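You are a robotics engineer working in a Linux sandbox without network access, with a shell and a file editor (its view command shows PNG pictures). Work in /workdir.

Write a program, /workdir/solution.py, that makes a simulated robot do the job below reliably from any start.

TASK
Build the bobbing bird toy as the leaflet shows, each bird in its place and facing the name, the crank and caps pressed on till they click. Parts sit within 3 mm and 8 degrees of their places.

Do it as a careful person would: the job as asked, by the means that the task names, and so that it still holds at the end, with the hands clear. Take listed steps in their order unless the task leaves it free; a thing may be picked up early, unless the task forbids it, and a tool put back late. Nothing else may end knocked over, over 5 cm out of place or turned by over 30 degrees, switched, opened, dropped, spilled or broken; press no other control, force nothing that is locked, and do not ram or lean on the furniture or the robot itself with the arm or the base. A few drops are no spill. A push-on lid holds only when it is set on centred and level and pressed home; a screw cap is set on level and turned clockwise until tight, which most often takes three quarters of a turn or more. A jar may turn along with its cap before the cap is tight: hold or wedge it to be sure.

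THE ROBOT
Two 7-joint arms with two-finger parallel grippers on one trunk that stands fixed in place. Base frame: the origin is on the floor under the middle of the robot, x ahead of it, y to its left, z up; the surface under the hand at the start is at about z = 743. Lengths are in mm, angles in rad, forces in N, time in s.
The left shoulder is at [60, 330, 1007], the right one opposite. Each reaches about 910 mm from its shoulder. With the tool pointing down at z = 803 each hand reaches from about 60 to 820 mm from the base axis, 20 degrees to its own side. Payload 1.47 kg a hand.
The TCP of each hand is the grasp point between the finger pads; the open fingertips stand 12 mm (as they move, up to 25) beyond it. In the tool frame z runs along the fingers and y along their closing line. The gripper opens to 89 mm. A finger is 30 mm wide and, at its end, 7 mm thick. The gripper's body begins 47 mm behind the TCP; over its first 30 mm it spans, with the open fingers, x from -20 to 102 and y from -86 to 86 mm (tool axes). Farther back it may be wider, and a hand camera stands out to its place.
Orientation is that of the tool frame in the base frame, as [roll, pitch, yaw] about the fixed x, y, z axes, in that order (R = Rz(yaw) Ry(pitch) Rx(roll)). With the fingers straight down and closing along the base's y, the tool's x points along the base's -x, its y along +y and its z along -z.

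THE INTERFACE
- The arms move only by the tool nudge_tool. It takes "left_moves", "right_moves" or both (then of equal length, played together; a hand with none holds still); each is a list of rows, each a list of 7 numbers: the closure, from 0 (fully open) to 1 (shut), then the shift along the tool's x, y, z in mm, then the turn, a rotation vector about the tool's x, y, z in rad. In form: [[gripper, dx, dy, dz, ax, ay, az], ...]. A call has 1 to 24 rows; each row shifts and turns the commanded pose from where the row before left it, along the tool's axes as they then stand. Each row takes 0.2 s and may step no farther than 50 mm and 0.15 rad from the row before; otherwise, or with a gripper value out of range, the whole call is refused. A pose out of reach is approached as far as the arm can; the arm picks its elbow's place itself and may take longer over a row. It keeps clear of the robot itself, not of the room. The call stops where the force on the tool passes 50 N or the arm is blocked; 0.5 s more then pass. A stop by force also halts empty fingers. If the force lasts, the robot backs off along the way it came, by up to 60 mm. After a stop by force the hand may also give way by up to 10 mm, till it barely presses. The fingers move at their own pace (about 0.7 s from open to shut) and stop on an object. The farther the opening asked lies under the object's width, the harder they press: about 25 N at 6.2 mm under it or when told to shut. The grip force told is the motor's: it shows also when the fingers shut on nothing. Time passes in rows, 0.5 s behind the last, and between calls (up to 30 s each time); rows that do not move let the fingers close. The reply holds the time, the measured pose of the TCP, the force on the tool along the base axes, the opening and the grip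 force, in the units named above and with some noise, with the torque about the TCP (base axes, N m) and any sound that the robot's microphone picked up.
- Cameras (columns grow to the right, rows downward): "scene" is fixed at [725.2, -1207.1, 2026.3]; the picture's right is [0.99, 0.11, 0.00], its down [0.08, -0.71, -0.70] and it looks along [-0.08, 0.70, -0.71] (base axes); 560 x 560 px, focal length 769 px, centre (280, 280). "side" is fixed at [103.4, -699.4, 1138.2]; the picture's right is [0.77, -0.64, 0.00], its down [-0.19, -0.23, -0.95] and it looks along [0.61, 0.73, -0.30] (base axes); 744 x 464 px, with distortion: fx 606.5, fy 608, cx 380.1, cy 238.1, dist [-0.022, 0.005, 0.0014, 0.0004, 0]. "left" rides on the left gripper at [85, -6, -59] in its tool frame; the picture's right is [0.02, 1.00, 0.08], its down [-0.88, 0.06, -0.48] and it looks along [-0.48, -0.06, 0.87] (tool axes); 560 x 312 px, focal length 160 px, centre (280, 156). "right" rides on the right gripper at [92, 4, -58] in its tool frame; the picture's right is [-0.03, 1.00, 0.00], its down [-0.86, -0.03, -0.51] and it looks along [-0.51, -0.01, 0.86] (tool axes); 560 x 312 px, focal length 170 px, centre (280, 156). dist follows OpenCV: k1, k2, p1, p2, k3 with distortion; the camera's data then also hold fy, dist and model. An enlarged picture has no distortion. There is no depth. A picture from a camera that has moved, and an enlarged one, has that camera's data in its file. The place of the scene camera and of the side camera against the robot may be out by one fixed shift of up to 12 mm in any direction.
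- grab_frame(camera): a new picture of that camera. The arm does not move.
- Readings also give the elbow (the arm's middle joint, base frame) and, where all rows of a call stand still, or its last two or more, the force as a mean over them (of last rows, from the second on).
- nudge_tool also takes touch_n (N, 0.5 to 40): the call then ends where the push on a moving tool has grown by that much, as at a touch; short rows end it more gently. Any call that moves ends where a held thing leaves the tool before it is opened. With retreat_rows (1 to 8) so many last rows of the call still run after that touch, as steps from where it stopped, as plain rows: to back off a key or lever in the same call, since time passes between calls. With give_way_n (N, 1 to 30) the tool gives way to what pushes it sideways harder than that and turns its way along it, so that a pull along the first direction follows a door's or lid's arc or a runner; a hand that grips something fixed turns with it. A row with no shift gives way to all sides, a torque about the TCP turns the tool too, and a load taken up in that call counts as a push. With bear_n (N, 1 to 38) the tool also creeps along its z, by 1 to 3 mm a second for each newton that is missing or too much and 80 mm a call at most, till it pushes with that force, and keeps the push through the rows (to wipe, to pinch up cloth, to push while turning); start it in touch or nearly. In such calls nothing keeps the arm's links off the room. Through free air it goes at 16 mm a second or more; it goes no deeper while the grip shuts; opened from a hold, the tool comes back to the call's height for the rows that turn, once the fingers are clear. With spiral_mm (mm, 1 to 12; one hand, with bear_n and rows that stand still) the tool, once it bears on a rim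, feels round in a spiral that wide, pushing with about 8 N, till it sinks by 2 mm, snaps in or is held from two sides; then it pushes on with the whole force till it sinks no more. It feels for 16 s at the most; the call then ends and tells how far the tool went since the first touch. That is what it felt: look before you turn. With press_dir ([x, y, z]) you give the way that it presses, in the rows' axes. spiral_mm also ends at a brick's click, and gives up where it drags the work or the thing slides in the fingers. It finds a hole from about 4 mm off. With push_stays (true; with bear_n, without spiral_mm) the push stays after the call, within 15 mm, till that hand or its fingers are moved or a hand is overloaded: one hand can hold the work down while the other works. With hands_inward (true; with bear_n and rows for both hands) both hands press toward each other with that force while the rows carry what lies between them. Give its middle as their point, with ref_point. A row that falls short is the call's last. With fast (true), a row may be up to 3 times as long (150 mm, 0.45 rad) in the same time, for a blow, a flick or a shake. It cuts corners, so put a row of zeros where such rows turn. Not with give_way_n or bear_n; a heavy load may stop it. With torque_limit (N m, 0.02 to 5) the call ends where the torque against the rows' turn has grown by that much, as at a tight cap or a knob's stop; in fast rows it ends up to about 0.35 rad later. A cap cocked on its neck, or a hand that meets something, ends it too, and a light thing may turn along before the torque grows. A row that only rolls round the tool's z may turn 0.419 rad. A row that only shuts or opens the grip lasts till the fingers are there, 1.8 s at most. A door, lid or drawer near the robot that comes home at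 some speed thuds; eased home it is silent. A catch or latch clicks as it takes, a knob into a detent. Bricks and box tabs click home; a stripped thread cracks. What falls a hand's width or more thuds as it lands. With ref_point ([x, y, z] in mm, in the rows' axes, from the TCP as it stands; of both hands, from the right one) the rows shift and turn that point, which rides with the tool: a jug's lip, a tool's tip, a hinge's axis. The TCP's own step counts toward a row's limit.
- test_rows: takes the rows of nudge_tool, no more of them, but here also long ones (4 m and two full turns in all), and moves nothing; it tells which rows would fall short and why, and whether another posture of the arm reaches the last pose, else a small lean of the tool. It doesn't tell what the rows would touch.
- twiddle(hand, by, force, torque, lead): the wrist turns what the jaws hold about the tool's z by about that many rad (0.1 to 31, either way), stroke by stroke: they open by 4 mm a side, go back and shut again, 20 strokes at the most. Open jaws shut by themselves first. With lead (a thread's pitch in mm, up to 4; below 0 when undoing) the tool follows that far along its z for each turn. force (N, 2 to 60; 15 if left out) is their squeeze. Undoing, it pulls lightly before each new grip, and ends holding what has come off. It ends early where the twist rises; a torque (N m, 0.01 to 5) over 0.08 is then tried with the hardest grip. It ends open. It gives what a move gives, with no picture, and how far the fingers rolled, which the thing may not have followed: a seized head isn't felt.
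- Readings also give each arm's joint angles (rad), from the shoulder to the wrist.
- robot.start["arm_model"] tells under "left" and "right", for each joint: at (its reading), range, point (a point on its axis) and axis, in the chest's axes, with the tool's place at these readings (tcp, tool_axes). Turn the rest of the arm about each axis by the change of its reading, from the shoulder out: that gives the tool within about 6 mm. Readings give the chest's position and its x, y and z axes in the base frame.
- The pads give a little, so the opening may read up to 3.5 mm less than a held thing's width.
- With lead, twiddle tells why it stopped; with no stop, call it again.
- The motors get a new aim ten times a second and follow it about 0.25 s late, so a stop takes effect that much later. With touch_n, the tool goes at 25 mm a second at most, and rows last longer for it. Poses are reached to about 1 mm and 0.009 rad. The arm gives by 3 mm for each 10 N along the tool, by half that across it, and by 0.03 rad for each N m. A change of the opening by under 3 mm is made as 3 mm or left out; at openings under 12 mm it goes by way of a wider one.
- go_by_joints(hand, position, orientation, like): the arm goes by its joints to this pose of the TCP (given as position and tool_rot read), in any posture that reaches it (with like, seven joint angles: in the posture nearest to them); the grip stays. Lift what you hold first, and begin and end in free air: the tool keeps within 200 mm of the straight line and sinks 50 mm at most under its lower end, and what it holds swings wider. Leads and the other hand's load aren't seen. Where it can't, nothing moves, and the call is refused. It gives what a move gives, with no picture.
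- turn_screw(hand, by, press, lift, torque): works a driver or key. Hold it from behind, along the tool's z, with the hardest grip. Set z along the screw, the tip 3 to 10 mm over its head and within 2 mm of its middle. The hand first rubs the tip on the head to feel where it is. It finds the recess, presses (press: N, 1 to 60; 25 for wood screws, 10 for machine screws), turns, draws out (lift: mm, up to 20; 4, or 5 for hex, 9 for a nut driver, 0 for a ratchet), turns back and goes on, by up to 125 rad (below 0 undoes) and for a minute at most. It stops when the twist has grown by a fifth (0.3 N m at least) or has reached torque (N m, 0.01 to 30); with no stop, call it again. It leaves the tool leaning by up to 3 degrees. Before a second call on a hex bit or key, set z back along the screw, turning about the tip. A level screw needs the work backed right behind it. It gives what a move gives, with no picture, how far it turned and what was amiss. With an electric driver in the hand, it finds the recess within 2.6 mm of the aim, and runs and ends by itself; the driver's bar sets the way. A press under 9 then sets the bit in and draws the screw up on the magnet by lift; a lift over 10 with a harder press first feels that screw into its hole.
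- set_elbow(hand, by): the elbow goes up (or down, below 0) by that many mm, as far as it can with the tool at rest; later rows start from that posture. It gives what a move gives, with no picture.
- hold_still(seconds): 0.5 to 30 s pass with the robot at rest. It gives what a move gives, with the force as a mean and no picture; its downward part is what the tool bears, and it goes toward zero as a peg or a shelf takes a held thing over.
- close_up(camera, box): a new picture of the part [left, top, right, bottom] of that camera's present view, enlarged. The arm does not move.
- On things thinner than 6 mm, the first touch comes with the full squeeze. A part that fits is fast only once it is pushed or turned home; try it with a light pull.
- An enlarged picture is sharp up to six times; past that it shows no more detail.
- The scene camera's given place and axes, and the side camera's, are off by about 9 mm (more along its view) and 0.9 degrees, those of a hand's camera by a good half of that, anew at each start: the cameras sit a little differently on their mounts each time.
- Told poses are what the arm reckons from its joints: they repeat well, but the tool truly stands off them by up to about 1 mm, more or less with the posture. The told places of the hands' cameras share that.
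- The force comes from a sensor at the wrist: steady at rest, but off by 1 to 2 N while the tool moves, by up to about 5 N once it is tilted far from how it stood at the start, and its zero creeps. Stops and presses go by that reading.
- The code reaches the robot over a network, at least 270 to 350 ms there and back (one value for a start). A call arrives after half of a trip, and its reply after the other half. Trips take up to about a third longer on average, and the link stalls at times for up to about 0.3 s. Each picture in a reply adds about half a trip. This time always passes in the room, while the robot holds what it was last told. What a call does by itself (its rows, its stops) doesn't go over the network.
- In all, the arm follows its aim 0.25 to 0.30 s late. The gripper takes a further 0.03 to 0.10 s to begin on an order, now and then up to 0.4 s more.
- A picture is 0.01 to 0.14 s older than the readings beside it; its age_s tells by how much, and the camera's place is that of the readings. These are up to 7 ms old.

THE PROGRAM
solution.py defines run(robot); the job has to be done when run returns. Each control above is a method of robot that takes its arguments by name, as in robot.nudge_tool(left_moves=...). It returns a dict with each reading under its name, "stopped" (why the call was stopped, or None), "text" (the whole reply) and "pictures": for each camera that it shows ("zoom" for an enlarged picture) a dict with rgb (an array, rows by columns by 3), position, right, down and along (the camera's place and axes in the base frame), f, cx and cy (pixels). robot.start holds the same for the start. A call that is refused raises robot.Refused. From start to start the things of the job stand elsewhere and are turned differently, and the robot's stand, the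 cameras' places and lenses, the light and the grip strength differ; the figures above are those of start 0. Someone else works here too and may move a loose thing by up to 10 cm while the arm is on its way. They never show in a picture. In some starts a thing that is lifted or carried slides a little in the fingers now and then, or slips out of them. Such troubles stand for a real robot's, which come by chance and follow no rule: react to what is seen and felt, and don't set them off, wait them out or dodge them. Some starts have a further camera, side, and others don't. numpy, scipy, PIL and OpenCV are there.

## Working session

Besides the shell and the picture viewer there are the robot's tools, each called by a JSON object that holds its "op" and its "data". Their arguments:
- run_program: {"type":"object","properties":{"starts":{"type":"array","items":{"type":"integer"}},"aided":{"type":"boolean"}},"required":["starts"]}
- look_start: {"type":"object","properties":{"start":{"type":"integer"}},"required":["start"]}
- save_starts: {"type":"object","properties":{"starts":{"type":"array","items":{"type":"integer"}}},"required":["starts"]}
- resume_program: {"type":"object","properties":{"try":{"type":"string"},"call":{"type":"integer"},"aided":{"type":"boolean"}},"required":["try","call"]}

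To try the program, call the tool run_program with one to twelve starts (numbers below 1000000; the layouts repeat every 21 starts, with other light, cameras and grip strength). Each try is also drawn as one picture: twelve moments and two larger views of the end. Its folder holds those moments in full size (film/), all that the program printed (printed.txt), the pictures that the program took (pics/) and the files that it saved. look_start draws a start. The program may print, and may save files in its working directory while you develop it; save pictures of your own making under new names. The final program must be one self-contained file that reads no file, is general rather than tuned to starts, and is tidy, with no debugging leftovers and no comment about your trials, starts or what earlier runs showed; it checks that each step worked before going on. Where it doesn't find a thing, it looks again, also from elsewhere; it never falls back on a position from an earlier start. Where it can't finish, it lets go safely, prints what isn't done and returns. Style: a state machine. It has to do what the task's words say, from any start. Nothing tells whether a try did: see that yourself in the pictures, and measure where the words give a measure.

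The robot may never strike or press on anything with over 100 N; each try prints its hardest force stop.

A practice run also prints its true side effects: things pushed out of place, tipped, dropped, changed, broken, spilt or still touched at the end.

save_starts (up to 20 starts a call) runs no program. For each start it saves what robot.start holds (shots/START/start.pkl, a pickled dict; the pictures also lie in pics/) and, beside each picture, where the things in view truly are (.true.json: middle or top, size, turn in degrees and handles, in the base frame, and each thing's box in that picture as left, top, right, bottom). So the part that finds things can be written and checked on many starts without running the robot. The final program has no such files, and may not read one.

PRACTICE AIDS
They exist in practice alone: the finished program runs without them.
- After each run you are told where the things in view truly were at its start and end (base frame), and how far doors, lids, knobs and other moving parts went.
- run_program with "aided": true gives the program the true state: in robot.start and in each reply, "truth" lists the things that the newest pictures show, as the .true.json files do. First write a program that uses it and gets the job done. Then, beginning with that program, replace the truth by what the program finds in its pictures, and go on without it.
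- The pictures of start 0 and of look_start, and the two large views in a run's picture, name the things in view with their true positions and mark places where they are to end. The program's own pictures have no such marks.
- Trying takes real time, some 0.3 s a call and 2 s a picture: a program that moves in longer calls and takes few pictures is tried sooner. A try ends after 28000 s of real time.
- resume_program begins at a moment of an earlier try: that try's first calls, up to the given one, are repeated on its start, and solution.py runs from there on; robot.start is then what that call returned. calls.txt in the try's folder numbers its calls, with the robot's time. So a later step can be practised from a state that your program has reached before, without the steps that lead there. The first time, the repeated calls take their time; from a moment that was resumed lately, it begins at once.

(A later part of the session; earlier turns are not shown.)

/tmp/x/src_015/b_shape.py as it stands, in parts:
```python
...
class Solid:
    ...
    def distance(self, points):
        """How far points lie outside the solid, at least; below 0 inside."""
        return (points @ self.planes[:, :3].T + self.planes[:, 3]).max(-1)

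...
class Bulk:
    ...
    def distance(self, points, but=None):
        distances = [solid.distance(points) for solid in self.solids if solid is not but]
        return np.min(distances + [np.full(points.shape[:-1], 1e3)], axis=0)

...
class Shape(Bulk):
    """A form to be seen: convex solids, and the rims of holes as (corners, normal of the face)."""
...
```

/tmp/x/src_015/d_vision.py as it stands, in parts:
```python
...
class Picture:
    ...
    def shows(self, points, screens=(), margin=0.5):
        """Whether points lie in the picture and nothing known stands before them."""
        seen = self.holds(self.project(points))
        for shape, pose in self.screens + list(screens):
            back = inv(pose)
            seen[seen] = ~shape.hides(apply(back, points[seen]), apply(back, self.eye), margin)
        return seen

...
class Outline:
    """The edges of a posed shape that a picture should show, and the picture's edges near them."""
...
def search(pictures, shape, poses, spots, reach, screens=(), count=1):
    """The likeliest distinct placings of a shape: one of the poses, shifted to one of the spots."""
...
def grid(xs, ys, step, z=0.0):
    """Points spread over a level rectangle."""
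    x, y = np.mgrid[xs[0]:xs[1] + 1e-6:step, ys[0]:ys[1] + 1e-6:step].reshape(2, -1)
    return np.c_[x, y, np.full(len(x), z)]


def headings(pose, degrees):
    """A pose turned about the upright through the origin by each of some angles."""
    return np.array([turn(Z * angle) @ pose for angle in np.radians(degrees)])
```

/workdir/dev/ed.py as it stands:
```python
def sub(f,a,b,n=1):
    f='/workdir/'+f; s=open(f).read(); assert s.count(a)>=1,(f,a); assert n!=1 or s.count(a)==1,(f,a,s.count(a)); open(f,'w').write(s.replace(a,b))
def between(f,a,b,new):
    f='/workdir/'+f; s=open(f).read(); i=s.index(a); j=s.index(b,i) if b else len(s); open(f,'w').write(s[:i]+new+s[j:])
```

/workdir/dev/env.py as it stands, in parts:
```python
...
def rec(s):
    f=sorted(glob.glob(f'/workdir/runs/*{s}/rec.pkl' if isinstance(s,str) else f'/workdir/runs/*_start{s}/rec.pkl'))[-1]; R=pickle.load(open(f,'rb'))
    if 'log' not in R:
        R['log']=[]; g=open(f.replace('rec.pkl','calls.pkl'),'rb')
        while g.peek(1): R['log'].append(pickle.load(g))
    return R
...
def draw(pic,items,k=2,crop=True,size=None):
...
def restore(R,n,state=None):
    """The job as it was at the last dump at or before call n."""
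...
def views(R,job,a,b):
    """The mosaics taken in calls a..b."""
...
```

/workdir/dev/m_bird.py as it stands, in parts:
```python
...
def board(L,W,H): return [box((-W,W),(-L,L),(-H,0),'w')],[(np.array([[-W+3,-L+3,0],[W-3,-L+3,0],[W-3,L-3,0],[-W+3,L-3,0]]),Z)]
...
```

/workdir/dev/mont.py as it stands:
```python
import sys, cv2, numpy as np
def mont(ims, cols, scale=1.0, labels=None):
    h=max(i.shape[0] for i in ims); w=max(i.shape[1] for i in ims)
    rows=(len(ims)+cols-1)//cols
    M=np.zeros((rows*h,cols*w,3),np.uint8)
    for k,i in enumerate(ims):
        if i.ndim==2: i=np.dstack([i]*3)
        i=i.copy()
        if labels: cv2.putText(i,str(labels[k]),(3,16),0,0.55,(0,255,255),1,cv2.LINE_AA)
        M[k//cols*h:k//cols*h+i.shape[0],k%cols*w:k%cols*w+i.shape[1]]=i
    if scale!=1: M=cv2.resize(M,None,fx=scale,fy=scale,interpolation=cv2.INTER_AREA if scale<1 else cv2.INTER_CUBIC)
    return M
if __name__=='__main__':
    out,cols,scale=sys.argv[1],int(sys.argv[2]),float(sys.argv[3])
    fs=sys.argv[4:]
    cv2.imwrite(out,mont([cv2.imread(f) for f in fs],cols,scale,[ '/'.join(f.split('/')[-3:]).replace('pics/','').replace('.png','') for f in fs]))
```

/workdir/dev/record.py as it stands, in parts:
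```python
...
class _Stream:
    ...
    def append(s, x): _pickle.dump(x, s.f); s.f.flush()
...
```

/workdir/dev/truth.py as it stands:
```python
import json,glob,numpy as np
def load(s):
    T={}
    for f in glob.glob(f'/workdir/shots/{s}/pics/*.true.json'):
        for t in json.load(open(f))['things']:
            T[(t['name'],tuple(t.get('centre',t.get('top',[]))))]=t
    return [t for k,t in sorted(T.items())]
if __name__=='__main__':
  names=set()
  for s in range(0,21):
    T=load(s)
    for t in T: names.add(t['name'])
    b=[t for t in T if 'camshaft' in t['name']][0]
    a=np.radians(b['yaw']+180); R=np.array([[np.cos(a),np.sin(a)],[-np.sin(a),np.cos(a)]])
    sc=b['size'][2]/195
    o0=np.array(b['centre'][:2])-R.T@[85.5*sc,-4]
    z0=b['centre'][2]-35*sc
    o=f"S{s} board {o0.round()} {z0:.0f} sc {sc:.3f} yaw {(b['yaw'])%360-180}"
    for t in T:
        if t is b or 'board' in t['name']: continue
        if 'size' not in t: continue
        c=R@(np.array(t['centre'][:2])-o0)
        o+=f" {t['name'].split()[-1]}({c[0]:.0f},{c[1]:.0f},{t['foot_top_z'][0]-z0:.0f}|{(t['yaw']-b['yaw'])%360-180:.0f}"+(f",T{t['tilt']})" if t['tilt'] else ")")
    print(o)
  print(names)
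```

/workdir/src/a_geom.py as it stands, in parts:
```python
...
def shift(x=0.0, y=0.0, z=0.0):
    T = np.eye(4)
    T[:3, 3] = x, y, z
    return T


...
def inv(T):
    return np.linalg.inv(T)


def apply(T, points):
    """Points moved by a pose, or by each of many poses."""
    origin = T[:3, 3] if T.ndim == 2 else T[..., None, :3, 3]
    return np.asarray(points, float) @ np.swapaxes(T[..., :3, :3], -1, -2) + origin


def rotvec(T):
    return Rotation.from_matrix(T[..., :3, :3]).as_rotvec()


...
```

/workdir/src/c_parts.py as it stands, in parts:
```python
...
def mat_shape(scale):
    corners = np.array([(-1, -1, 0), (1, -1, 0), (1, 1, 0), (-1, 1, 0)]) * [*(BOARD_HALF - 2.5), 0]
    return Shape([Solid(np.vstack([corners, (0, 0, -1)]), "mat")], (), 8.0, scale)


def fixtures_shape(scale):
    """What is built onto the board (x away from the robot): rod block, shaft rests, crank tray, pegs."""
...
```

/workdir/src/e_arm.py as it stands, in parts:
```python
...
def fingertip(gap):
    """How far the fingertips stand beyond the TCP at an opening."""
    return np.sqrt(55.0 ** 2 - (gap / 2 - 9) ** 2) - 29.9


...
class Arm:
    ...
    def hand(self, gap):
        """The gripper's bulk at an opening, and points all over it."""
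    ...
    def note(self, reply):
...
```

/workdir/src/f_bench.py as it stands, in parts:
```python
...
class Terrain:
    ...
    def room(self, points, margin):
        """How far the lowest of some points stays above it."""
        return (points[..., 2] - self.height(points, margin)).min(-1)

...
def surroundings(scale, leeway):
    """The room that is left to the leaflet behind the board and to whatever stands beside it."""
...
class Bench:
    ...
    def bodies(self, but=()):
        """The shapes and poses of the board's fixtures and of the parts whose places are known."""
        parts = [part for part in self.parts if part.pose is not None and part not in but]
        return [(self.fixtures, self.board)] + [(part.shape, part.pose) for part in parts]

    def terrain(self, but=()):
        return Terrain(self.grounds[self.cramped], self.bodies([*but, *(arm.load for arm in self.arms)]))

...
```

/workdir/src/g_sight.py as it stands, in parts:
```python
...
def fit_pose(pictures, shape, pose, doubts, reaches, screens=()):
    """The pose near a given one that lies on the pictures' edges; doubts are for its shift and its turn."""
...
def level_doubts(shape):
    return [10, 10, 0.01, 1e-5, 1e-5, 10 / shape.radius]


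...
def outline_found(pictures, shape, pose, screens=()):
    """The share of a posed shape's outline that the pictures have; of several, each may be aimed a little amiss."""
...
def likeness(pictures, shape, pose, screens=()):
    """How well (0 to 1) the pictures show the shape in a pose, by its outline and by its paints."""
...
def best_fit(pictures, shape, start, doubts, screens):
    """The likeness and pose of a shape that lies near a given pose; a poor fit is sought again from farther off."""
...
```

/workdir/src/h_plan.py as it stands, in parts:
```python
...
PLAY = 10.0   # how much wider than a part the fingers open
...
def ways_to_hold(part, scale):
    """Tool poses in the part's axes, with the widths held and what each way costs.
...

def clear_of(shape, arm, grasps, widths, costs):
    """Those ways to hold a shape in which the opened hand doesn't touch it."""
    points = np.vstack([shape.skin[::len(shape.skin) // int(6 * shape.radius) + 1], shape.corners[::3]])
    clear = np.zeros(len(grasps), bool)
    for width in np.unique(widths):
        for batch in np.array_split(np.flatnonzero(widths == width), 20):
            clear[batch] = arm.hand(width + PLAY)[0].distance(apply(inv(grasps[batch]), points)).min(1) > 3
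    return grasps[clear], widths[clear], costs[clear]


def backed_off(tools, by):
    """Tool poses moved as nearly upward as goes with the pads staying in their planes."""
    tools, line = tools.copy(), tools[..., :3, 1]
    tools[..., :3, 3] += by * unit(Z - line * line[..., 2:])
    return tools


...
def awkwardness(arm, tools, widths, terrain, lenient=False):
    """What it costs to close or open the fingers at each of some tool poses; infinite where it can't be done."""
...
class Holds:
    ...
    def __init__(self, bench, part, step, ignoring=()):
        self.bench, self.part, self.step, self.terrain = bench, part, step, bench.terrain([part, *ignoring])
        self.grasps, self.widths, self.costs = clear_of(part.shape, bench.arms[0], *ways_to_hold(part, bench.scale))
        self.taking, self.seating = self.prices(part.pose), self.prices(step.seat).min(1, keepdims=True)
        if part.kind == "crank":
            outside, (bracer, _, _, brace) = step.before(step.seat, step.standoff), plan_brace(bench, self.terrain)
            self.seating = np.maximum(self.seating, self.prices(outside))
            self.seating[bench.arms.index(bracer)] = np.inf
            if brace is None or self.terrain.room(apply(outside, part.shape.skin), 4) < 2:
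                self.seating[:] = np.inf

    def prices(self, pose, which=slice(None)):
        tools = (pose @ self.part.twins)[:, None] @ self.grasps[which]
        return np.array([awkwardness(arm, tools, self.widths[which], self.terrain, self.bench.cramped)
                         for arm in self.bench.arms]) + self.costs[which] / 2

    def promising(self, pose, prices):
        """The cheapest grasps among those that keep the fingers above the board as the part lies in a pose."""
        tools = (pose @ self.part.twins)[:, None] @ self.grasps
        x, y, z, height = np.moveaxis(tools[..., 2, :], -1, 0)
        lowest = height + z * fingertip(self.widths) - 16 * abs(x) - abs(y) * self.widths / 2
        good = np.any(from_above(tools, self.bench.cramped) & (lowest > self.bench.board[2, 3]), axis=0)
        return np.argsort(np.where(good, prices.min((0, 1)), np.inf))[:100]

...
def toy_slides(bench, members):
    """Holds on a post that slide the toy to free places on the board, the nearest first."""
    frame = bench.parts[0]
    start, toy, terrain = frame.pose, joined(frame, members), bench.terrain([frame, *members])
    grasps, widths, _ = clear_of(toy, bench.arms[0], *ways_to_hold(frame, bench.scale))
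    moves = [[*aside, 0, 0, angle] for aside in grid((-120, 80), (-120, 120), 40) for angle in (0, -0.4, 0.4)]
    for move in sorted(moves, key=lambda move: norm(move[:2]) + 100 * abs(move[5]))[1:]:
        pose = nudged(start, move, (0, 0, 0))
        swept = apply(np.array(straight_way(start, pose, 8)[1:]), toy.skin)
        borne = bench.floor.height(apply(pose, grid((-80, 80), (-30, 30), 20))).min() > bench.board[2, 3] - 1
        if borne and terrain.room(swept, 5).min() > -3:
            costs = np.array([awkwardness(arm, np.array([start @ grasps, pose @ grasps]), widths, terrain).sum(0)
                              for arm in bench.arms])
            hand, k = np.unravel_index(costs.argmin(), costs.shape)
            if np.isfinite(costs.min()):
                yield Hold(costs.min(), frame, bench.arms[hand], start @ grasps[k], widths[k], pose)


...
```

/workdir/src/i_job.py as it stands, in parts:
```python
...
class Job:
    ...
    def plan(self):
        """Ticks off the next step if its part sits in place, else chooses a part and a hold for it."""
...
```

```bash
cd /workdir && cat > /tmp/e1.py <<'E'
exec(open('/workdir/dev/ed.py').read())
between('src/h_plan.py','def clear_of(','def backed_off(','''def clear_of(shape, arm, grasps, widths, margin):
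    """Whether the opened hand stays off a shape at each of some tool poses, given in the shape's axes."""
    points = np.vstack([shape.skin[::len(shape.skin) // int(6 * shape.radius) + 1], shape.corners[::3]])
    clear = np.zeros(len(grasps), bool)
    for width in np.unique(widths):
        some = np.flatnonzero(widths == width)
        for batch in np.array_split(some, len(some) // 200 + 1):
            clear[batch] = arm.hand(width + PLAY)[0].distance(apply(inv(grasps[batch]), points)).min(1) > margin
    return clear


def roomy_ways_to_hold(bench, part, shape):
    grasps, widths, costs = ways_to_hold(part, bench.scale)
    clear = clear_of(shape, bench.arms[0], grasps, widths, 3)
    return grasps[clear], widths[clear], costs[clear]


''')
sub('src/h_plan.py','clear_of(part.shape, bench.arms[0], *ways_to_hold(part, bench.scale))','''roomy_ways_to_hold(bench, part, part.shape)
        self.overhung = abs(apply(inv(self.grasps), part.shape.corners)[..., 1]).max(1) > self.widths / 2 + 4''')
sub('src/h_plan.py','clear_of(toy, bench.arms[0], *ways_to_hold(frame, bench.scale))','roomy_ways_to_hold(bench, frame, toy)')
between('src/h_plan.py','    def prices(','    def promising(','''    def prices(self, pose, which=slice(None)):
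        """What each hold costs as the part lies in a pose; the fingers also have to get past the part itself."""
        bench, poses, widths = self.bench, pose @ self.part.twins, self.widths[which]
        tools = poses[:, None] @ self.grasps[which]
        costs = np.array([awkwardness(arm, tools, widths, self.terrain, bench.cramped) for arm in bench.arms])
        for lift in (8, 16, 24):
            twin, k = np.nonzero(np.isfinite(costs).any(0) & self.overhung[which])
            passing = inv(poses[twin]) @ backed_off(tools[twin, k], lift)
            costs[:, twin, k] += np.where(clear_of(self.part.shape, bench.arms[0], passing, widths[k], 1), 0, np.inf)
        return costs + self.costs[which] / 2

''')
E
python /tmp/e1.py; cat > /tmp/s4.py <<'E'
exec(open('/workdir/dev/env.py').read())
R=rec('016_start40')
for n in (367,):
    job=restore(R,n,'PLAN'); t=time.time(); print(job.plan(),time.time()-t)
E
python /tmp/s4.py; cat dev/synth.py
```

```text
hold red bird 11.95 False right [  -0.94   -0.21   -0.26    0.16    0.39   -0.91  742.44 -129.33  776.56] [  0.71  -0.71   0.   514.83 225.69 753.78]
State.APPROACH 9.183470487594604
exec(open('/workdir/dev/env.py').read())
class Rb: start=pickle.load(open('/workdir/shots/0/start.pkl','rb')); Refused=KeyError
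def LOG(*a): pass
def lie(part,board,x,y,yaw,under=None,z=None,bench=None):
    p=part.lying(part.undersides[0] if under is None else np.array(under,float))[0]
    p=board@shift(x,y,0)@turn(Z*np.radians(yaw))@p
    if z is None: z=bench.floor.height(apply(p,part.shape.skin)).max()-board[2,3]
    return shift(0,0,z)@p
def layout(seed,fallen=0.0,wild=0.0):
    g=np.random.default_rng(seed); U=g.uniform; job=Job(Rb); job.seed=seed; b=job.bench; k=U(.945,1.02)
    yaw=U(-7,11); B=shift(U(604,690),U(-85,60)+max(yaw,0)*9,U(742,762))@turn(Z*np.radians(yaw)); b.set_board(B,k)
    job.frame=Part('frame',k); b.parts=[job.frame]+[Part(n,k) for n in('deck','camshaft')]+[Part('bird',k,p) for p in BIRD_NAMES]+[Part(n,k) for n in('crank','rod','rod','rod','cap','cap')]
    fr,deck,shaft,b1,b2,b3,crank,r1,r2,r3,c1,c2=b.parts
    def put(part,f):
        for _ in range(200):
            p=lie(part,B,*f(),bench=b); sk=apply(p,part.shape.skin)
            if Terrain(0,b.bodies()).height(sk,4).max()==0: part.pose=p; return
        raise SystemExit('no room')
    shaft.pose=B@shift(88.2*k,0.5*k,23.5*k)@turn(Z*np.pi*(g.random()>.75))@frames(0.,X,-Y)@turn(Z*(U(0,6.28)*(seed%10==9)))
    crank.pose=lie(crank,B,-68*k,-206*k,0,z=0)
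    for r,y in zip((r1,r2,r3),(193,241,289)): r.pose=lie(r,B,73.2*k,y*k,0,z=0)
    flip=g.random()<.25
    put(fr,lambda:(U(-67,2),U(-45,110) if flip else U(-35,26),(90 if flip else -90)+np.clip(g.normal(0,13),-28,28)))
    put(deck,lambda:(U(-200,-98),U(20,255),U(0,360)))
    def under(p): return p.undersides[g.integers(1,len(p.undersides))] if g.random()<fallen else None
    for p in(b1,b2,b3): put(p,lambda:(U(-57,149),U(-368,-139),U(0,360),under(p)))
    r=(r1,r2,r3)[g.integers(3)]; y=apply(inv(B),r.pose[:3,3])[1]; r.pose=None; put(r,lambda:(U(42,50),y+U(-15,15),U(0,360)))
    put(c1,lambda:(U(-50,100),U(-10,365),U(0,360),X if g.random()<.1 else under(c1)))
    put(c2,lambda:(U(100,156)*k,U(30,330),U(0,360),under(c2)))
    for p in (shaft,crank,r1,deck,b1,c1):
        if g.random()<wild:
            p.pose=None; put(p,lambda:(U(-150,130),U(-330,330),U(0,360),under(p)))
    job.steps=building_steps(fr,list(g.permutation(list(BIRD_NAMES))),k)
    return job
def snap(job,p):
    h=job.bench.terrain().heights-job.bench.board[2,3]; im=cv2.applyColorMap(np.uint8(np.clip((h+15)*1.8,0,255)),cv2.COLORMAP_TURBO)
    c=apply(p.pose,p.shape.centre)[:2]-Terrain.ORIGIN; cv2.circle(im,(int(c[1]),int(c[0])),int(p.shape.radius+6),(255,255,255),2)
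    cv2.imwrite(f'/tmp/x/fail{job.seed}.png',im[250:900,300:1400][::-1,::-1])
def simulate(job):
    b=job.bench; o=''; ok=True
    while True:
        t=time.time()
        try: st=job.plan()
        except Trouble as e:
            if job.count('troubles')<1: o+='!'; continue
            st=State.FINISH
        if st==State.INSPECT: return ok,o
        s=job.step
        if st==State.FINISH:
            p=[p for p in job.spare() if p.name==s.name][0]; H=Holds(b,p,s); ok=False
            o+=f' FAIL({s.name} at {apply(p.pose,p.shape.centre)[:2].round()} b{apply(inv(b.board)@p.pose,p.shape.centre)[:2].round()} up{p.pose[2,:3].round(1)} take {H.taking.min():.1f} seat {H.seating.min():.1f})'; snap(job,p); s.part=p; p.pose=s.seat; continue
        h=job.hold; dt=time.time()-t
        if h.set_down is None: s.part=h.part; h.part.pose=s.seat; o+=f' {s.name[:3]}'
        elif h.part is job.frame: o+=f' SLIDE{(h.set_down-job.frame.pose)[:2,3].round()}{57.3*rotvec(h.set_down@inv(job.frame.pose))[2]:.0f}'; job.shift_part(job.frame,h.set_down)
        else:
            p=h.part; p.pose=h.set_down; o+=f' *{p.name[:3]}'
            if p.kind=='deck' and .3<abs(p.pose[2,2])<.9: p.pose=turn(swing(p.pose[:3,2]*np.sign(p.pose[2,2]),Z),apply(p.pose,p.shape.centre))@p.pose; o+='/'
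            dz=apply(p.pose,p.shape.corners)[:,2].min()-b.board[2,3]
            if p.kind!='camshaft' and abs(dz)>1: p.pose=shift(0,0,-dz)@p.pose; o+='v'
        if os.environ.get('V'): print(h.part.name,h.arm.side,round(h.cost,1),h.tool[:3,2],h.part.pose[:3,3],h.part.pose[2,:3])
        if b.cramped: o+='~'
        if dt>15: o+=f'({dt:.0f}s)'
if __name__=='__main__':
    a,c=map(int,sys.argv[1:3]); fallen,wild=map(float,sys.argv[3:5])
    for s in map(int,sys.argv[5:]) if sys.argv[5:] else range(a,c):
        t=time.time(); job=layout(s,fallen,wild); B=job.bench.board[:2,3].round(); ok,o=simulate(job); print(s,B,'ok' if ok else 'BAD',' '.join(o.split()),'%.0fs'%(time.time()-t),flush=True)
```

```bash
cd /workdir && cat > /tmp/s4.py <<'E'
exec(open('/workdir/dev/env.py').read())
R=rec('016_start40')
for n in (370,386):
    job=restore(R,n,'GRASP'); h=job.hold; p=h.part; T=job.bench.terrain([p])
    print('grasp in part',(inv(p.pose)@h.tool)[:3], 'board z',job.bench.board[2,3], apply(p.pose,p.shape.corners)[:,2].min())
    for lift in range(0,26,3):
        t=backed_off(h.tool,lift); pts=apply(inv(t)@p.pose,p.shape.skin); d=h.arm.hand(29.5)[0].distance(pts); k=d.argmin()
        print(lift,d.min().round(1),p.shape.skin[k],pts[k],T.room(apply(t,h.arm.hand(30)[1]),0).round(1))
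    cv2.imwrite(f'/tmp/q{n}.png',draw(views(R,job,n,n)[-1],[(p.shape,p.pose)],crop=False))
E
python /tmp/s4.py; python dev/mont.py v/q.png 2 0.8 /tmp/q370.png /tmp/q386.png
```

```text
grasp in part [[ -0.33  -0.26   0.91 -22.78]
 [ -0.09   0.97   0.24  -6.1 ]
 [ -0.94  -0.    -0.34   5.03]] board z 742.8919388834231 742.8914703508675
0 2.5 [-0.46 12.9  15.14] [-18.55  12.58  21.43] 0.2
3 3.3 [-5.14 10.77 16.27] [-18.91  11.73  19.09] 3.1
6 3.9 [-5.14 10.77 16.27] [-19.94  11.73  21.91] 6.0
9 4.6 [-3.17  9.93 15.3 ] [-20.63  10.41  26.65] 8.9
12 5.4 [-3.06  9.16 13.59] [-20.01   9.64  29.96] 11.8
15 6.0 [-1.14 -9.64 11.43] [-17.98  -9.01  30.69] 14.7
18 7.2 [-6.4   7.02 13.67] [-20.85   8.44  32.02] 17.6
21 8.5 [-4.25 -8.67 12.86] [-20.43  -7.27  33.25] 10.6
24 9.5 [-6.87 -7.87 17.96] [-25.46  -5.83  32.15] 10.0
grasp in part [[  0.17   0.26   0.95 -21.91]
 [  0.04  -0.97   0.25  -5.87]
 [  0.98  -0.    -0.17   0.99]] board z 742.8919388834231 741.3066175761448
0 2.4 [-0.46 12.9  15.14] [ 18.38 -12.58  22.73] 0.2
3 2.9 [-0.46 12.9  15.14] [ 18.93 -12.58  25.68] 3.2
6 3.7 [-5.14 10.77 16.27] [ 19.73 -11.73  23.44] 6.1
9 4.3 [-5.14 10.77 16.27] [ 20.29 -11.73  26.39] 9.0
12 4.8 [-5.14 10.77 16.27] [ 20.84 -11.73  29.33] 12.0
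15 6.0 [-6.16  8.8  16.34] [ 21.2  -10.09  30.8 ] 14.9
18 7.0 [-7.65  6.23 17.37] [22.41 -8.   31.5 ] 11.7
21 8.3 [ -5.75 -10.71  19.14] [24.27  8.86 31.63] 20.8
24 9.4 [ -6.03 -10.98  19.52] [25.13  9.05 34.17] 23.7
```

View /workdir/v/q.png

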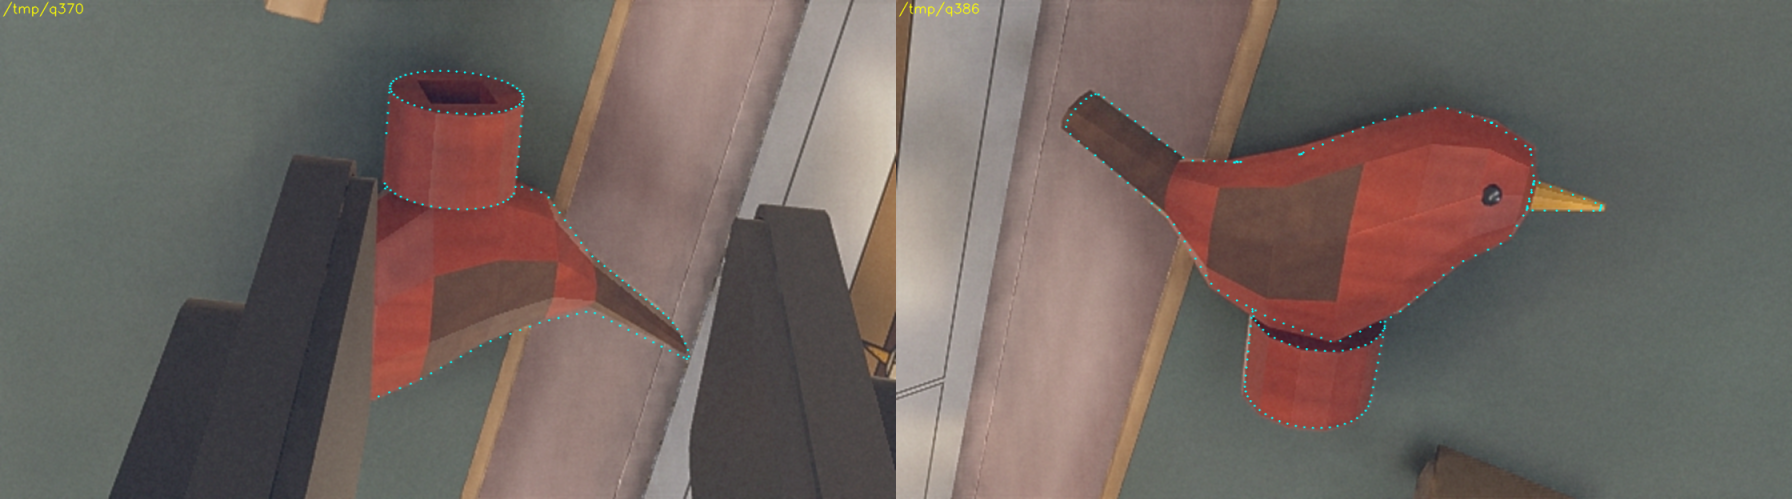

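```bash
cd /workdir && cat > /tmp/s4.py <<'E'
exec(open('/workdir/dev/env.py').read())
R=rec('016_start40')
for n in (370,386):
    job=restore(R,n,'GRASP'); h=job.hold; p=h.part; b=job.bench
    r=R['log'][n][2]; print(r['text'][:900]); print({k:v for k,v in r.items() if k.startswith('st')})
    h.arm.note(r); t=h.arm.pose; P=h.arm.hand(30)[1]; W=apply(t,P)
    for body,pose in b.bodies():
        d=body.distance(apply(inv(pose),W)); 
        if d.min()<25: print('body',len(body.solids),d.min(),P[d.argmin()],apply(inv(b.board),W[d.argmin()])/b.scale)
    for s in surroundings(b.scale,0).solids: print(s.distance(apply(inv(b.board),W)).min())
    print(b.board[:3,3],b.scale)
E
python /tmp/s4.py; sed -n 561,640p runs/016_start40/log.txt | grep -v "^  \[" | cut -c1-200
```

```text
time_s: 706.1
left_position: [429.6, 306.0, 1044.2]
left_tool_rot: [-3.14, 0.3, 2.358]
left_ft_force: [-0.1, -0.1, 0.7]
left_ft_torque: [0.04, 0.02, -0.04]
left_finger_gap: 19.2
left_grasp_force: 0.0
left_joint angles: [-0.065, -0.541, 0.003, 2.386, 0.253, 1.108, 2.204]
left_elbow: [-46.1, 322.8, 1285.0]
right_position: [738.5, -130.2, 791.4]
right_tool_rot: [2.864, -0.333, 1.885]
right_ft_force: [-1.3, -0.2, 0.8]
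right_ft_torque: [-0.05, -0.16, -0.08]
right_finger_gap: 29.5
right_grasp_force: 0.1
right_joint angles: [0.162, 0.869, 0.063, 1.363, 0.473, 0.716, -1.97]
right_elbow: [313.9, -285.1, 1155.9]
right joints allow a turn about the tool's z of: [5.236, -1.745]
chest position: [-0.0, 0.0, 1007.0]
chest axes: [[1.0, 0.0, 0.0], [0.0, 1.0, 0.0], [0.0, 0.0, 1.0]]
stopped in row 14 (right hand): the force on the tool changed by as much as was asked; the commanded pose now lies on the row
{'stopped': "stopped in row 14 (right hand): the force on the tool changed by as much as was asked; the commanded pose now lies on the row's line, as far along as the tool got", 'stopped in row 14 (right hand)': "the force on the tool changed by as much as was asked; the commanded pose now lies on the row's line, as far along as the tool got"}
body 11 1.561246835968177 [ 16.   -22.    24.77] [104.43 -87.43  26.61]
body 10 3.9713494834450778 [-16.   -18.5   24.77] [ 117.25 -116.79   16.65]
body 10 19.545882352287016 [ -64.    -22.   -128.38] [ 101.04 -223.59  144.43]
32.7140607963056
258.3063258432552
300.24250540897464
583.62947962939
147.43464159327118
[615.95 -28.32 742.89] 0.95939596955378
time_s: 734.3
left_position: [429.6, 306.0, 1044.2]
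left_tool_rot: [-3.14, 0.3, 2.358]
left_ft_force: [0.0, -0.2, 0.9]
left_ft_torque: [0.04, 0.03, -0.04]
left_finger_gap: 19.2
left_grasp_force: 0.0
left_joint angles: [-0.065, -0.541, 0.003, 2.386, 0.253, 1.108, 2.204]
left_elbow: [-44.9, 323.0, 1285.2]
right_position: [739.0, -125.3, 793.9]
right_tool_rot: [-2.92, 0.181, -1.297]
right_ft_force: [-0.9, -0.2, 1.4]
right_ft_torque: [-0.01, -0.11, -0.04]
right_finger_gap: 29.5
right_grasp_force: 0.1
right_joint angles: [0.243, 0.876, 0.012, 1.318, 0.257, 0.744, 1.395]
right_elbow: [311.0, -267.0, 1154.1]
right joints allow a turn about the tool's z of: [1.92, -5.061]
chest position: [-0.0, 0.0, 1007.0]
chest axes: [[1.0, 0.0, 0.0], [0.0, 1.0, 0.0], [0.0, 0.0, 1.0]]
stopped in row 13 (right hand): the force on the tool changed by as much as was asked; the commanded pose now lies on the row's
{'stopped': "stopped in row 13 (right hand): the force on the tool changed by as much as was asked; the commanded pose now lies on the row's line, as far along as the tool got", 'stopped in row 13 (right hand)': "the force on the tool changed by as much as was asked; the commanded pose now lies on the row's line, as far along as the tool got"}
body 11 2.3464625735779236 [-16.    22.    24.77] [105.25 -85.84  26.43]
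body 10 4.260134837603381 [16.   15.   20.57] [ 119.95 -116.97   26.21]
body 10 17.527711635731357 [110.92  10.23 -71.81] [ 133.8  -231.72  101.87]
33.71454508486194
253.29205840182883
307.6907468039223
605.6041778237563
146.68225493886825
[615.95 -28.32 742.89] 0.95939596955378
[387] TROUBLE the fingers met something on their way down
[387] == RECOVER
[399] refit frame 0.82 [-0.06 -1.25 -0.  ] [-0.    0.   -0.09]
[399] refit red bird 0.91 [ 0.17 -1.15  0.32] [ 0.09 -0.26 -0.45]
[399] refit white bird 0.88 [-0.18  0.42 -0.  ] [ 0.   -0.   -0.53]
[399] refit green bird 0.73 [ 0.41 -0.94 -0.  ] [-0.    0.    0.22]
[399] == PLAN
[399] hold red bird 12.94 False right [   0.23   -0.97   -0.01    0.29    0.08   -0.95  746.82 -147.68  774.43] [  0.26  -0.97   0.   524.77 232.79 753.78]
[399] == APPROACH
[402] refit red bird 0.94 [-0.46  0.23  0.  ] [-0.    0.   -0.01]
[402] == GRASP
[403] grasp [-0.55  0.1  -0.52]
[406] in hand red bird 0.95 -0.51 [ 0.48  0.44 -0.32] [-0.21 -0.03  0.23] 
[406] == SET_DOWN
[410] in hand red bird 0.94 -0.51 [ 0.1   0.43 -0.07] [-0.61  0.15  0.16] 
[415] refit red bird 0.91 [0.5  2.54 0.  ] [-0.    0.   -1.22]
[415] == PLAN
[415] hold red bird 6.07 False left [  0.97   0.24  -0.    -0.15   0.62  -0.77 537.2  198.46 771.98] False
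[415] == APPROACH
[420] refit red bird 0.97 [-1.47 -0.69  0.  ] [-0.    0.    0.86]
[420] == GRASP
[421] grasp [ 0.04 -0.26  0.58]
[424] in hand red bird 0.98 0.37 [-0.29 -0.63  0.89] [ 1.39 -2.86  1.44] SLID
[424] == CARRY
[424] vantage [0. 0. 0.]
[428] == LINE_UP
[429] in hand red bird 0.97 0.37 [-0.25  0.19  0.16] [0.55 0.26 0.54] 
[430] refit frame 0.9 [-1.48  2.55 -0.18] [0.13 0.22 0.12]
[431] refit rod 0.99 [ 0.37  0.4  -0.1 ] [ 0.04  0.75 -0.07]
[431] host [ 1.39  0.8  -0.08]
[431] == INSERT
[432] settle [-0.33  0.18  0.  ] [ 1.22  4.83 -4.8 ]
[433] short red bird 9.87 [ 0.   -0.92  9.87] MISS 0 1.5 left F [ 0.2 -0.1  1. ]
[435] short red bird 0.07 [ 0.3  -0.62  0.07] MISS 0 2.5 left F [ 0.  -0.1  2. ]
[435] seated red bird 0 [ 0.3  -0.62  0.07]
[435] == RELEASE
[439] refit frame 0.92 [ 0.01 -0.4   0.22] [-0.06  0.01 -0.07]
[440] refit red bird 0.94 [ 0.44 -1.11 -0.24] [ 0.77  2.17 -1.14]
[440] check red bird [-0.15  2.13 -0.41]
[440] == PLAN
[440] == PLAN
[440] hold white bird 0.37 False right [   0.72   -0.7     0.01    0.13    0.11   -0.99  750.68 -281.64  784.03] False
[440] == APPROACH
```

```bash
cd /workdir && cat > /tmp/e1.py <<'E'
exec(open('/workdir/dev/ed.py').read())
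between('src/h_plan.py','        shut, wide = arm.hand(width)[1]','        for points, margin, lift, price in checks:','''        shut, wide = arm.hand(width)[1], arm.hand(width + PLAY)[1]
        shut_tips, tips = (points[points[:, 2] > fingertip(width) - 10] for points in (shut, wide))
        checks = [(points, least, lift, np.inf) for points, lift
                  in ((wide[::24], 0), (shut_tips, 0), (wide[::6], 25), (wide, 0), (tips, 7), (tips, 14), (tips, 21))]
        checks += [(wide[::3], 5, 0, 0.4), (tips, 5, 14, 0.4)]
''')
E
python /tmp/e1.py; cat > /tmp/s4.py <<'E'
exec(open('/workdir/dev/env.py').read())
R=rec('016_start40')
for n in (367,383):
    job=restore(R,n,'PLAN'); t=time.time(); print(job.plan(),time.time()-t)
E
python /tmp/s4.py; mkdir -p /tmp/x; (timeout 520 python dev/synth.py 100 108 0.5 0.1 > /tmp/a.txt &  timeout 520 python dev/synth.py 108 116 0.5 0.1 > /tmp/b.txt; wait); cat /tmp/a.txt /tmp/b.txt
```

```text
hold red bird 12.35 False right [  -0.94   -0.21   -0.26    0.16    0.39   -0.91  742.44 -129.33  776.56] [  0.71  -0.71   0.   514.83 225.69 753.78]
State.APPROACH 9.376070976257324
hold red bird 12.26 False right [   0.22   -0.97   -0.01    0.29    0.08   -0.95  747.38 -147.77  774.16] [  0.26  -0.97   0.   524.77 232.79 753.78]
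State.APPROACH 9.313215970993042
100 [629. -45.] ok cam cra dec cap cap rod rod *rod rod gre red whi 22s
101 [671.   1.] ok cam cra dec *cap(16s) *capv(17s) cap *cap cap rod rod rod *whi whi *red red gre 82s
102 [675. -10.] ok cam cra dec cap cap rod rod rod *whi whi gre red 16s
103 [620.  40.] ok cam *whi cra dec cap cap rod rod *rod rod whi gre *red red 38s
104 [623. -18.] ok cam cra dec cap *cap cap rod rod rod *whi whi red gre 42s
105 [612.  86.] ok cam cra dec cap *capv *cap *capv cap rod rod rod gre red whi 36s
106 [615. -18.] ok cam cra dec cap cap rod rod rod *whi whi gre *red red 44s
107 [647.  36.] ok cam cra dec cap *capv *cap *capv cap rod rod rod whi *red red gre 55s
108 [614.   5.] ok cam cra dec cap *cap cap rod rod rod *red red gre whi 41s
109 [669.  36.] ok *cam cam cra dec cap cap rod rod rod *gre gre *red red whi 41s
110 [665.   8.] ok *cam cam cra dec *cap cap *capv cap rod rod rod *red red whi gre 53s
111 [648.  10.] ok cam cra dec cap *cap *capv cap rod rod rod red *whi whi *gre gre 51s
112 [673.  -9.] ok cam cra dec cap *cap cap rod rod rod *red red *gre gre *whi *whi whi 65s
113 [616.   4.] ok cam cra dec cap *cap cap rod rod rod gre whi *red red 34s
114 [641.  17.] ok cam cra dec cap *cap cap rod rod rod gre~ *red red whi 42s
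115 [651.  69.] ok cam cra dec cap cap rod rod rod *whi whi *gre gre *red red 59s
```

```bash
cd /workdir && cat > /tmp/s5.py <<'E'
exec(open('/workdir/dev/env.py').read())
for run in ['016_start40','016_start39','016_start33','014_start22','014_start24','014_start27','014_start29','014_start35']:
    R=rec(run); k=[k for k in R['keep'] if k[1]=='PLAN'][0]
    job=restore(R,k[0],'PLAN'); b=job.bench; P=views(R,job,8,k[0]); S=fixtures_shape(1.0).solids
    out=[]
    for name,idx in (('block',[0]),('tray',[1]),('rest-',[2,3,4]),('rest+',[5,6,7]),('pegs',[8,9,10])):
        sh=Shape([S[i] for i in idx],(),1.5,b.scale); scr=b.bodies()[1:]
        pose=fit_pose(P,sh,b.board,[10,10,2,1e-5,1e-5,1e-5],(5,3,2,1),scr)
        out.append('%s %s %.2f'%(name,np.round((inv(b.board)@pose)[:3,3],1),outline_found(P,sh,pose,scr)))
    print(run,round(b.scale,3),' | '.join(out),flush=True)
    if run=='016_start40':
        P=views(R,job,360,400); sh=Shape([S[i] for i in (2,3,4)],(),1.5,b.scale); j=0
        for p in P:
            if p.shows(apply(b.board,sh.corners)).mean()>.8: cv2.imwrite(f'/tmp/r{j:02d}.png',draw(p,[(sh,b.board)],k=4,size=(400,400))); j+=1
E
python /tmp/s5.py;  python dev/mont.py v/q.png 5 0.9 /tmp/r0?.png
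```

```text
016_start40 0.959 block [ 1.  -2.1 -2.5] 0.25 | tray [ 5.  -1.6  0.1] 0.70 | rest- [-0.5 -1.9  0.3] 0.27 | rest+ [-0.5 -1.9  0.2] 0.31 | pegs [-1.4 -1.2  0.2] 0.17
016_start39 0.973 block [-1.4 -0.4 -0. ] 0.75 | tray [-1.5 -2.   0.1] 0.58 | rest- [-2.  -2.1 -0.4] 0.82 | rest+ [-1.4 -1.8 -0.9] 0.78 | pegs [-1.8 -1.7 -0.7] 0.69
016_start33 1.001 block [ 0.4 -3.3 -0.5] 0.84 | tray [-0.8 -2.5  2. ] 0.60 | rest- [ 0.2 -1.8  0.1] 0.84 | rest+ [-0. -2. -0.] 0.82 | pegs [ 0.5 -1.4 -0.1] 0.70
014_start22 0.948 block [ 1.4  1.4 -0.9] 0.86 | tray [-0.4  1.5  0.6] 0.70 | rest- [ 0.6  1.5 -0.4] 0.82 | rest+ [ 0.8  1.1 -0.2] 0.82 | pegs [ 0.9  2.  -0.7] 0.71
014_start24 1.008 block [-1.8 -1.4  0.1] 0.89 | tray [-2.6  1.8  0.2] 0.68 | rest- [-2.2  2.2 -0.2] 0.84 | rest+ [-1.9  1.9 -0.6] 0.85 | pegs [-2.1  2.6  0.1] 0.69
014_start27 0.974 block [-0.9 -0.1 -0.9] 0.79 | tray [-2.7 -1.4 -0.1] 0.73 | rest- [-1.3 -1.  -0.6] 0.82 | rest+ [-1.8 -1.3 -0.1] 0.85 | pegs [-0.9 -0.9 -0.9] 0.72
014_start29 1.021 block [-0.5 -2.8 -0.9] 0.90 | tray [-1.2  0.7  1.3] 0.66 | rest- [-0.9  1.   0. ] 0.83 | rest+ [-0.9  0.5 -0.3] 0.83 | pegs [-0.6  1.5 -0.2] 0.63
014_start35 0.97 block [ 3.1  0.2 -1.5] 0.87 | tray [ 0.7 -0.7  0.5] 0.72 | rest- [ 2.2 -0.4 -0.2] 0.80 | rest+ [ 2.3 -0.7 -0.3] 0.83 | pegs [ 2.1 -0.1 -0. ] 0.61
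```

View /workdir/v/q.png

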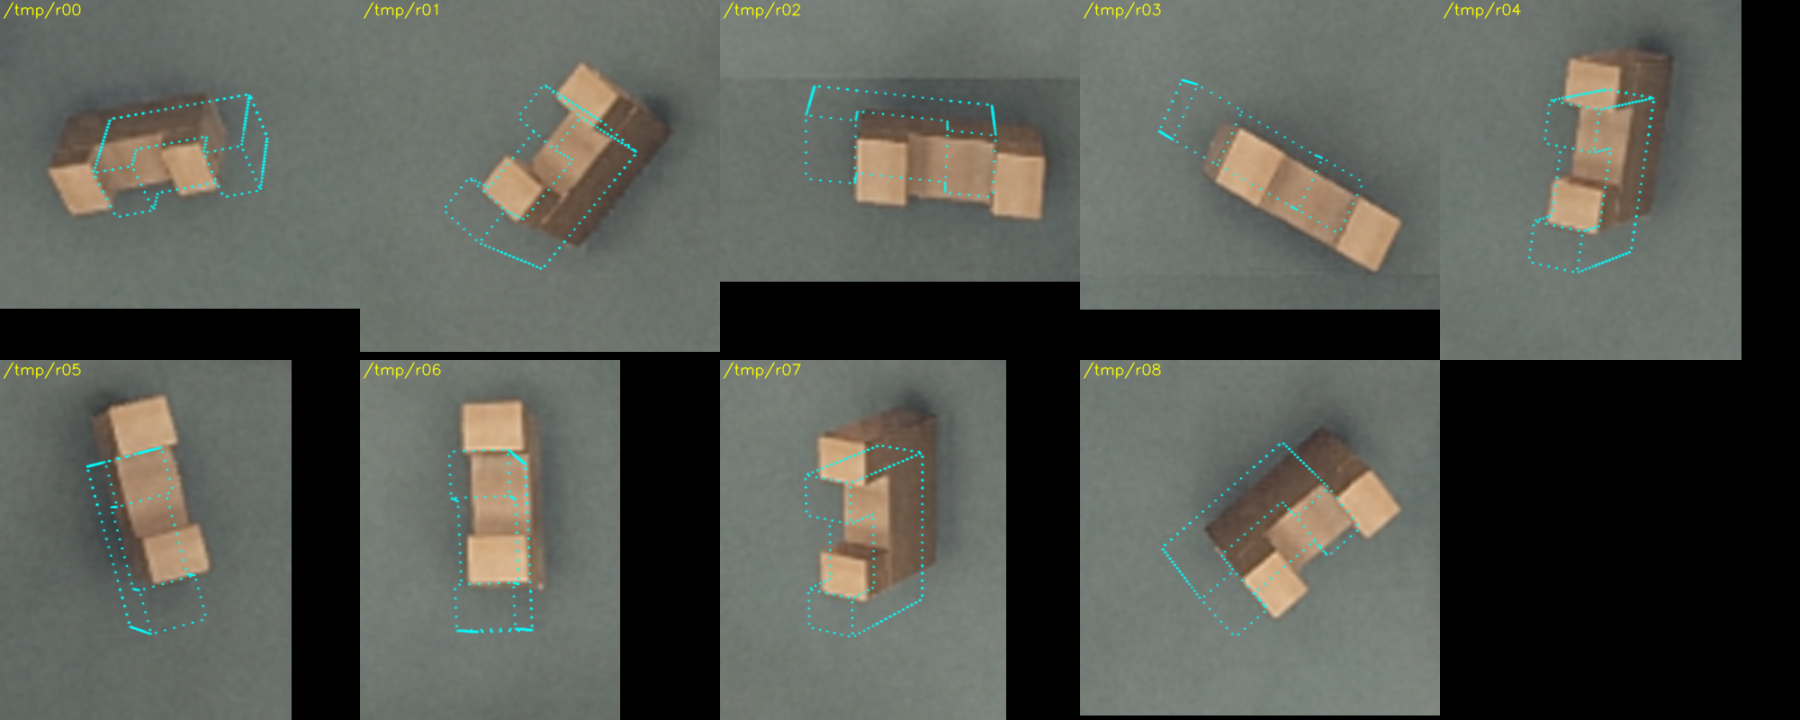

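```bash
cd /workdir && cat > /tmp/s5.py <<'E'
exec(open('/workdir/dev/env.py').read())
for d in sorted(glob.glob('/workdir/runs/01[2456]_*'))[int(sys.argv[1])::2]:
    run=os.path.basename(d)
    try: R=rec(run)
    except Exception as e: continue
    k=[k for k in R['keep'] if k[1]=='FIND_PARTS'][0]
    job=restore(R,k[0],'FIND_PARTS'); b=job.bench; P=views(R,job,8,k[0]); sh=b.fixtures; scr=b.bodies()[1:]
    t=time.time(); s,pose=best_fit(P,sh,b.board,level_doubts(sh),scr); t1=time.time()-t
    t=time.time(); rough=search(P,sh,headings(shift(*-b.board[:3,3])@b.board,(-1,0,1)),b.board[:3,3]+grid((-14,14),(-14,14),2),2)[0][1]
    p2=fit_pose(P,sh,rough,level_doubts(sh),(3,2,1),scr); t2=time.time()-t
    f=lambda p:np.round([*(inv(b.board)@p)[:2,3],57.3*rotvec(inv(b.board)@p)[2]],1)
    print(run,round(b.scale,3),'%.2f'%s,f(pose),'%.1fs'%t1,f(p2),'%.2f %.1fs'%(likeness(P,sh,p2,scr),t2),flush=True); del R,P,job
E
(python /tmp/s5.py 0 > /tmp/a.txt 2>&1 & python /tmp/s5.py 1 > /tmp/b.txt 2>&1; wait); cat /tmp/a.txt /tmp/b.txt
```

```text
012_start0 0.979 0.65 [-1.2 -1.7 -0.1] 12.0s [-1.2 -1.7 -0.1] 0.65 1.3s
012_start12 1.0 0.68 [-0.3 -0.3 -0. ] 3.1s [-0.3 -0.2 -0. ] 0.68 4.5s
012_start23 0.991 0.66 [-1.9 -0.4 -0. ] 4.3s [-1.9 -0.4 -0. ] 0.66 1.0s
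014_start22 0.948 0.65 [ 0.8  1.4 -0. ] 12.8s [ 0.8  1.5 -0. ] 0.65 1.7s
014_start27 0.974 0.65 [-1.7 -1.1 -0. ] 10.5s [-1.6 -1.1 -0. ] 0.65 1.9s
014_start30 1.003 0.68 [-0.8  0.1 -0. ] 12.2s [-0.8  0.1 -0. ] 0.68 0.9s
014_start35 0.97 0.66 [ 2.2 -0.7  0. ] 9.4s [ 2.2 -0.7  0. ] 0.66 1.7s
015_start32 1.002 0.66 [ 1.4 -2.3 -0.1] 7.4s [ 1.4 -2.3 -0.1] 0.66 1.1s
015_start34 0.975 0.65 [1.9 0.5 0. ] 5.4s [1.9 0.5 0. ] 0.65 1.0s
015_start37 1.024 0.64 [ 5.6  3.8 -0. ] 8.6s [ 5.6  3.8 -0. ] 0.66 1.5s
015_start39 0.971 0.64 [-1.7 -1.6 -0.1] 4.0s [-1.7 -1.9 -0.1] 0.64 0.6s
016_start32 1.001 0.65 [ 1.2 -2.3 -0.1] 7.1s [ 1.2 -2.3 -0.1] 0.65 2.9s
016_start37 1.024 0.64 [ 5.9  3.8 -0. ] 17.4s [ 5.9  3.8 -0. ] 0.66 0.6s
016_start40 0.959 0.66 [ 7.4 -1.5 -0.1] 7.8s [ 7.4 -1.5 -0.1] 0.69 0.5s
016_start47 1.022 0.65 [ 1.1  1.5 -0. ] 3.7s [ 1.1  1.5 -0. ] 0.65 0.8s
012_start1 0.95 0.65 [-1.7 -1.6 -0. ] 11.9s [-1.6 -1.6 -0. ] 0.65 1.0s
012_start14 0.972 0.63 [ 1.9 -1.4 -0. ] 8.3s [ 1.9 -1.4 -0. ] 0.63 1.2s
012_start26 1.023 0.64 [ 1.   0.2 -0.1] 4.2s [ 1.2  0.1 -0.1] 0.64 5.8s
014_start24 1.008 0.65 [-2.  2. -0.] 9.0s [-2.  2. -0.] 0.65 0.5s
014_start29 1.021 0.64 [-0.9  0.6  0. ] 14.7s [-0.9  0.6  0. ] 0.64 3.0s
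014_start33 1.001 0.67 [-1.6  0.6 -0. ] 7.6s [-1.6  0.6 -0. ] 0.67 0.5s
014_start44 0.992 0.69 [ 0.3 -0.7 -0. ] 8.3s [ 0.3 -0.7 -0. ] 0.68 1.7s
015_start33 1.001 0.69 [ 0.6 -2.4 -0. ] 9.3s [ 0.6 -2.4 -0. ] 0.69 0.6s
015_start36 0.973 0.69 [2.  1.3 0. ] 4.1s [2.  1.3 0. ] 0.69 1.0s
015_start38 0.972 0.63 [-1.9 -3.  -0.1] 7.8s [-1.9 -2.9 -0.1] 0.63 0.9s
015_start40 0.959 0.66 [ 7.6 -0.9  0. ] 4.7s [ 7.6 -0.9  0. ] 0.68 0.8s
016_start33 1.001 0.69 [ 0.2 -1.9 -0. ] 8.1s [ 0.1 -1.9 -0. ] 0.69 2.9s
016_start39 0.973 0.63 [-1.8 -1.7 -0.1] 16.4s [-1.7 -2.  -0. ] 0.64 0.9s
016_start41 0.951 0.72 [-1.8 -0.8 -0.1] 5.6s [-1.8 -0.8 -0.1] 0.72 2.6s
016_start70 1.01 0.65 [ 0.4 -0.1  0. ] 3.1s [ 0.4 -0.1  0. ] 0.65 0.7s
```

```bash
cd /workdir && cat > /tmp/s6.py <<'E'
exec(open('/workdir/dev/env.py').read())
j=0
for run,off in (('016_start40',(7.4,-1.5)),('016_start37',(5.9,3.8))):
    R=rec(run); k=[k for k in R['keep'] if k[1]=='FIND_PARTS'][0]
    job=restore(R,k[0],'FIND_PARTS'); b=job.bench; P=[p for p in views(R,job,8,k[0]) if p.tiles>3]
    for p in P[1::3]:
        im=draw(p,[(mat_shape(b.scale),b.board)],k=1,crop=False)
        for q in Outline(p,mat_shape(b.scale),b.board@shift(*off)).pixels: cv2.circle(im,tuple(map(int,q)),2,(0,0,255),-1)
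        for q in Outline(p,mat_shape(b.scale),b.board).pixels: cv2.circle(im,tuple(map(int,q)),2,(255,255,0),-1)
        f=900/im.shape[1]; cv2.imwrite(f'/tmp/r{j:02d}.png',cv2.resize(im,None,fx=f,fy=f,interpolation=cv2.INTER_AREA)); j+=1
E
rm /tmp/r0?.png; python /tmp/s6.py;  python dev/mont.py v/q.png 2 1 /tmp/r0?.png
```

```text
(no output)
```

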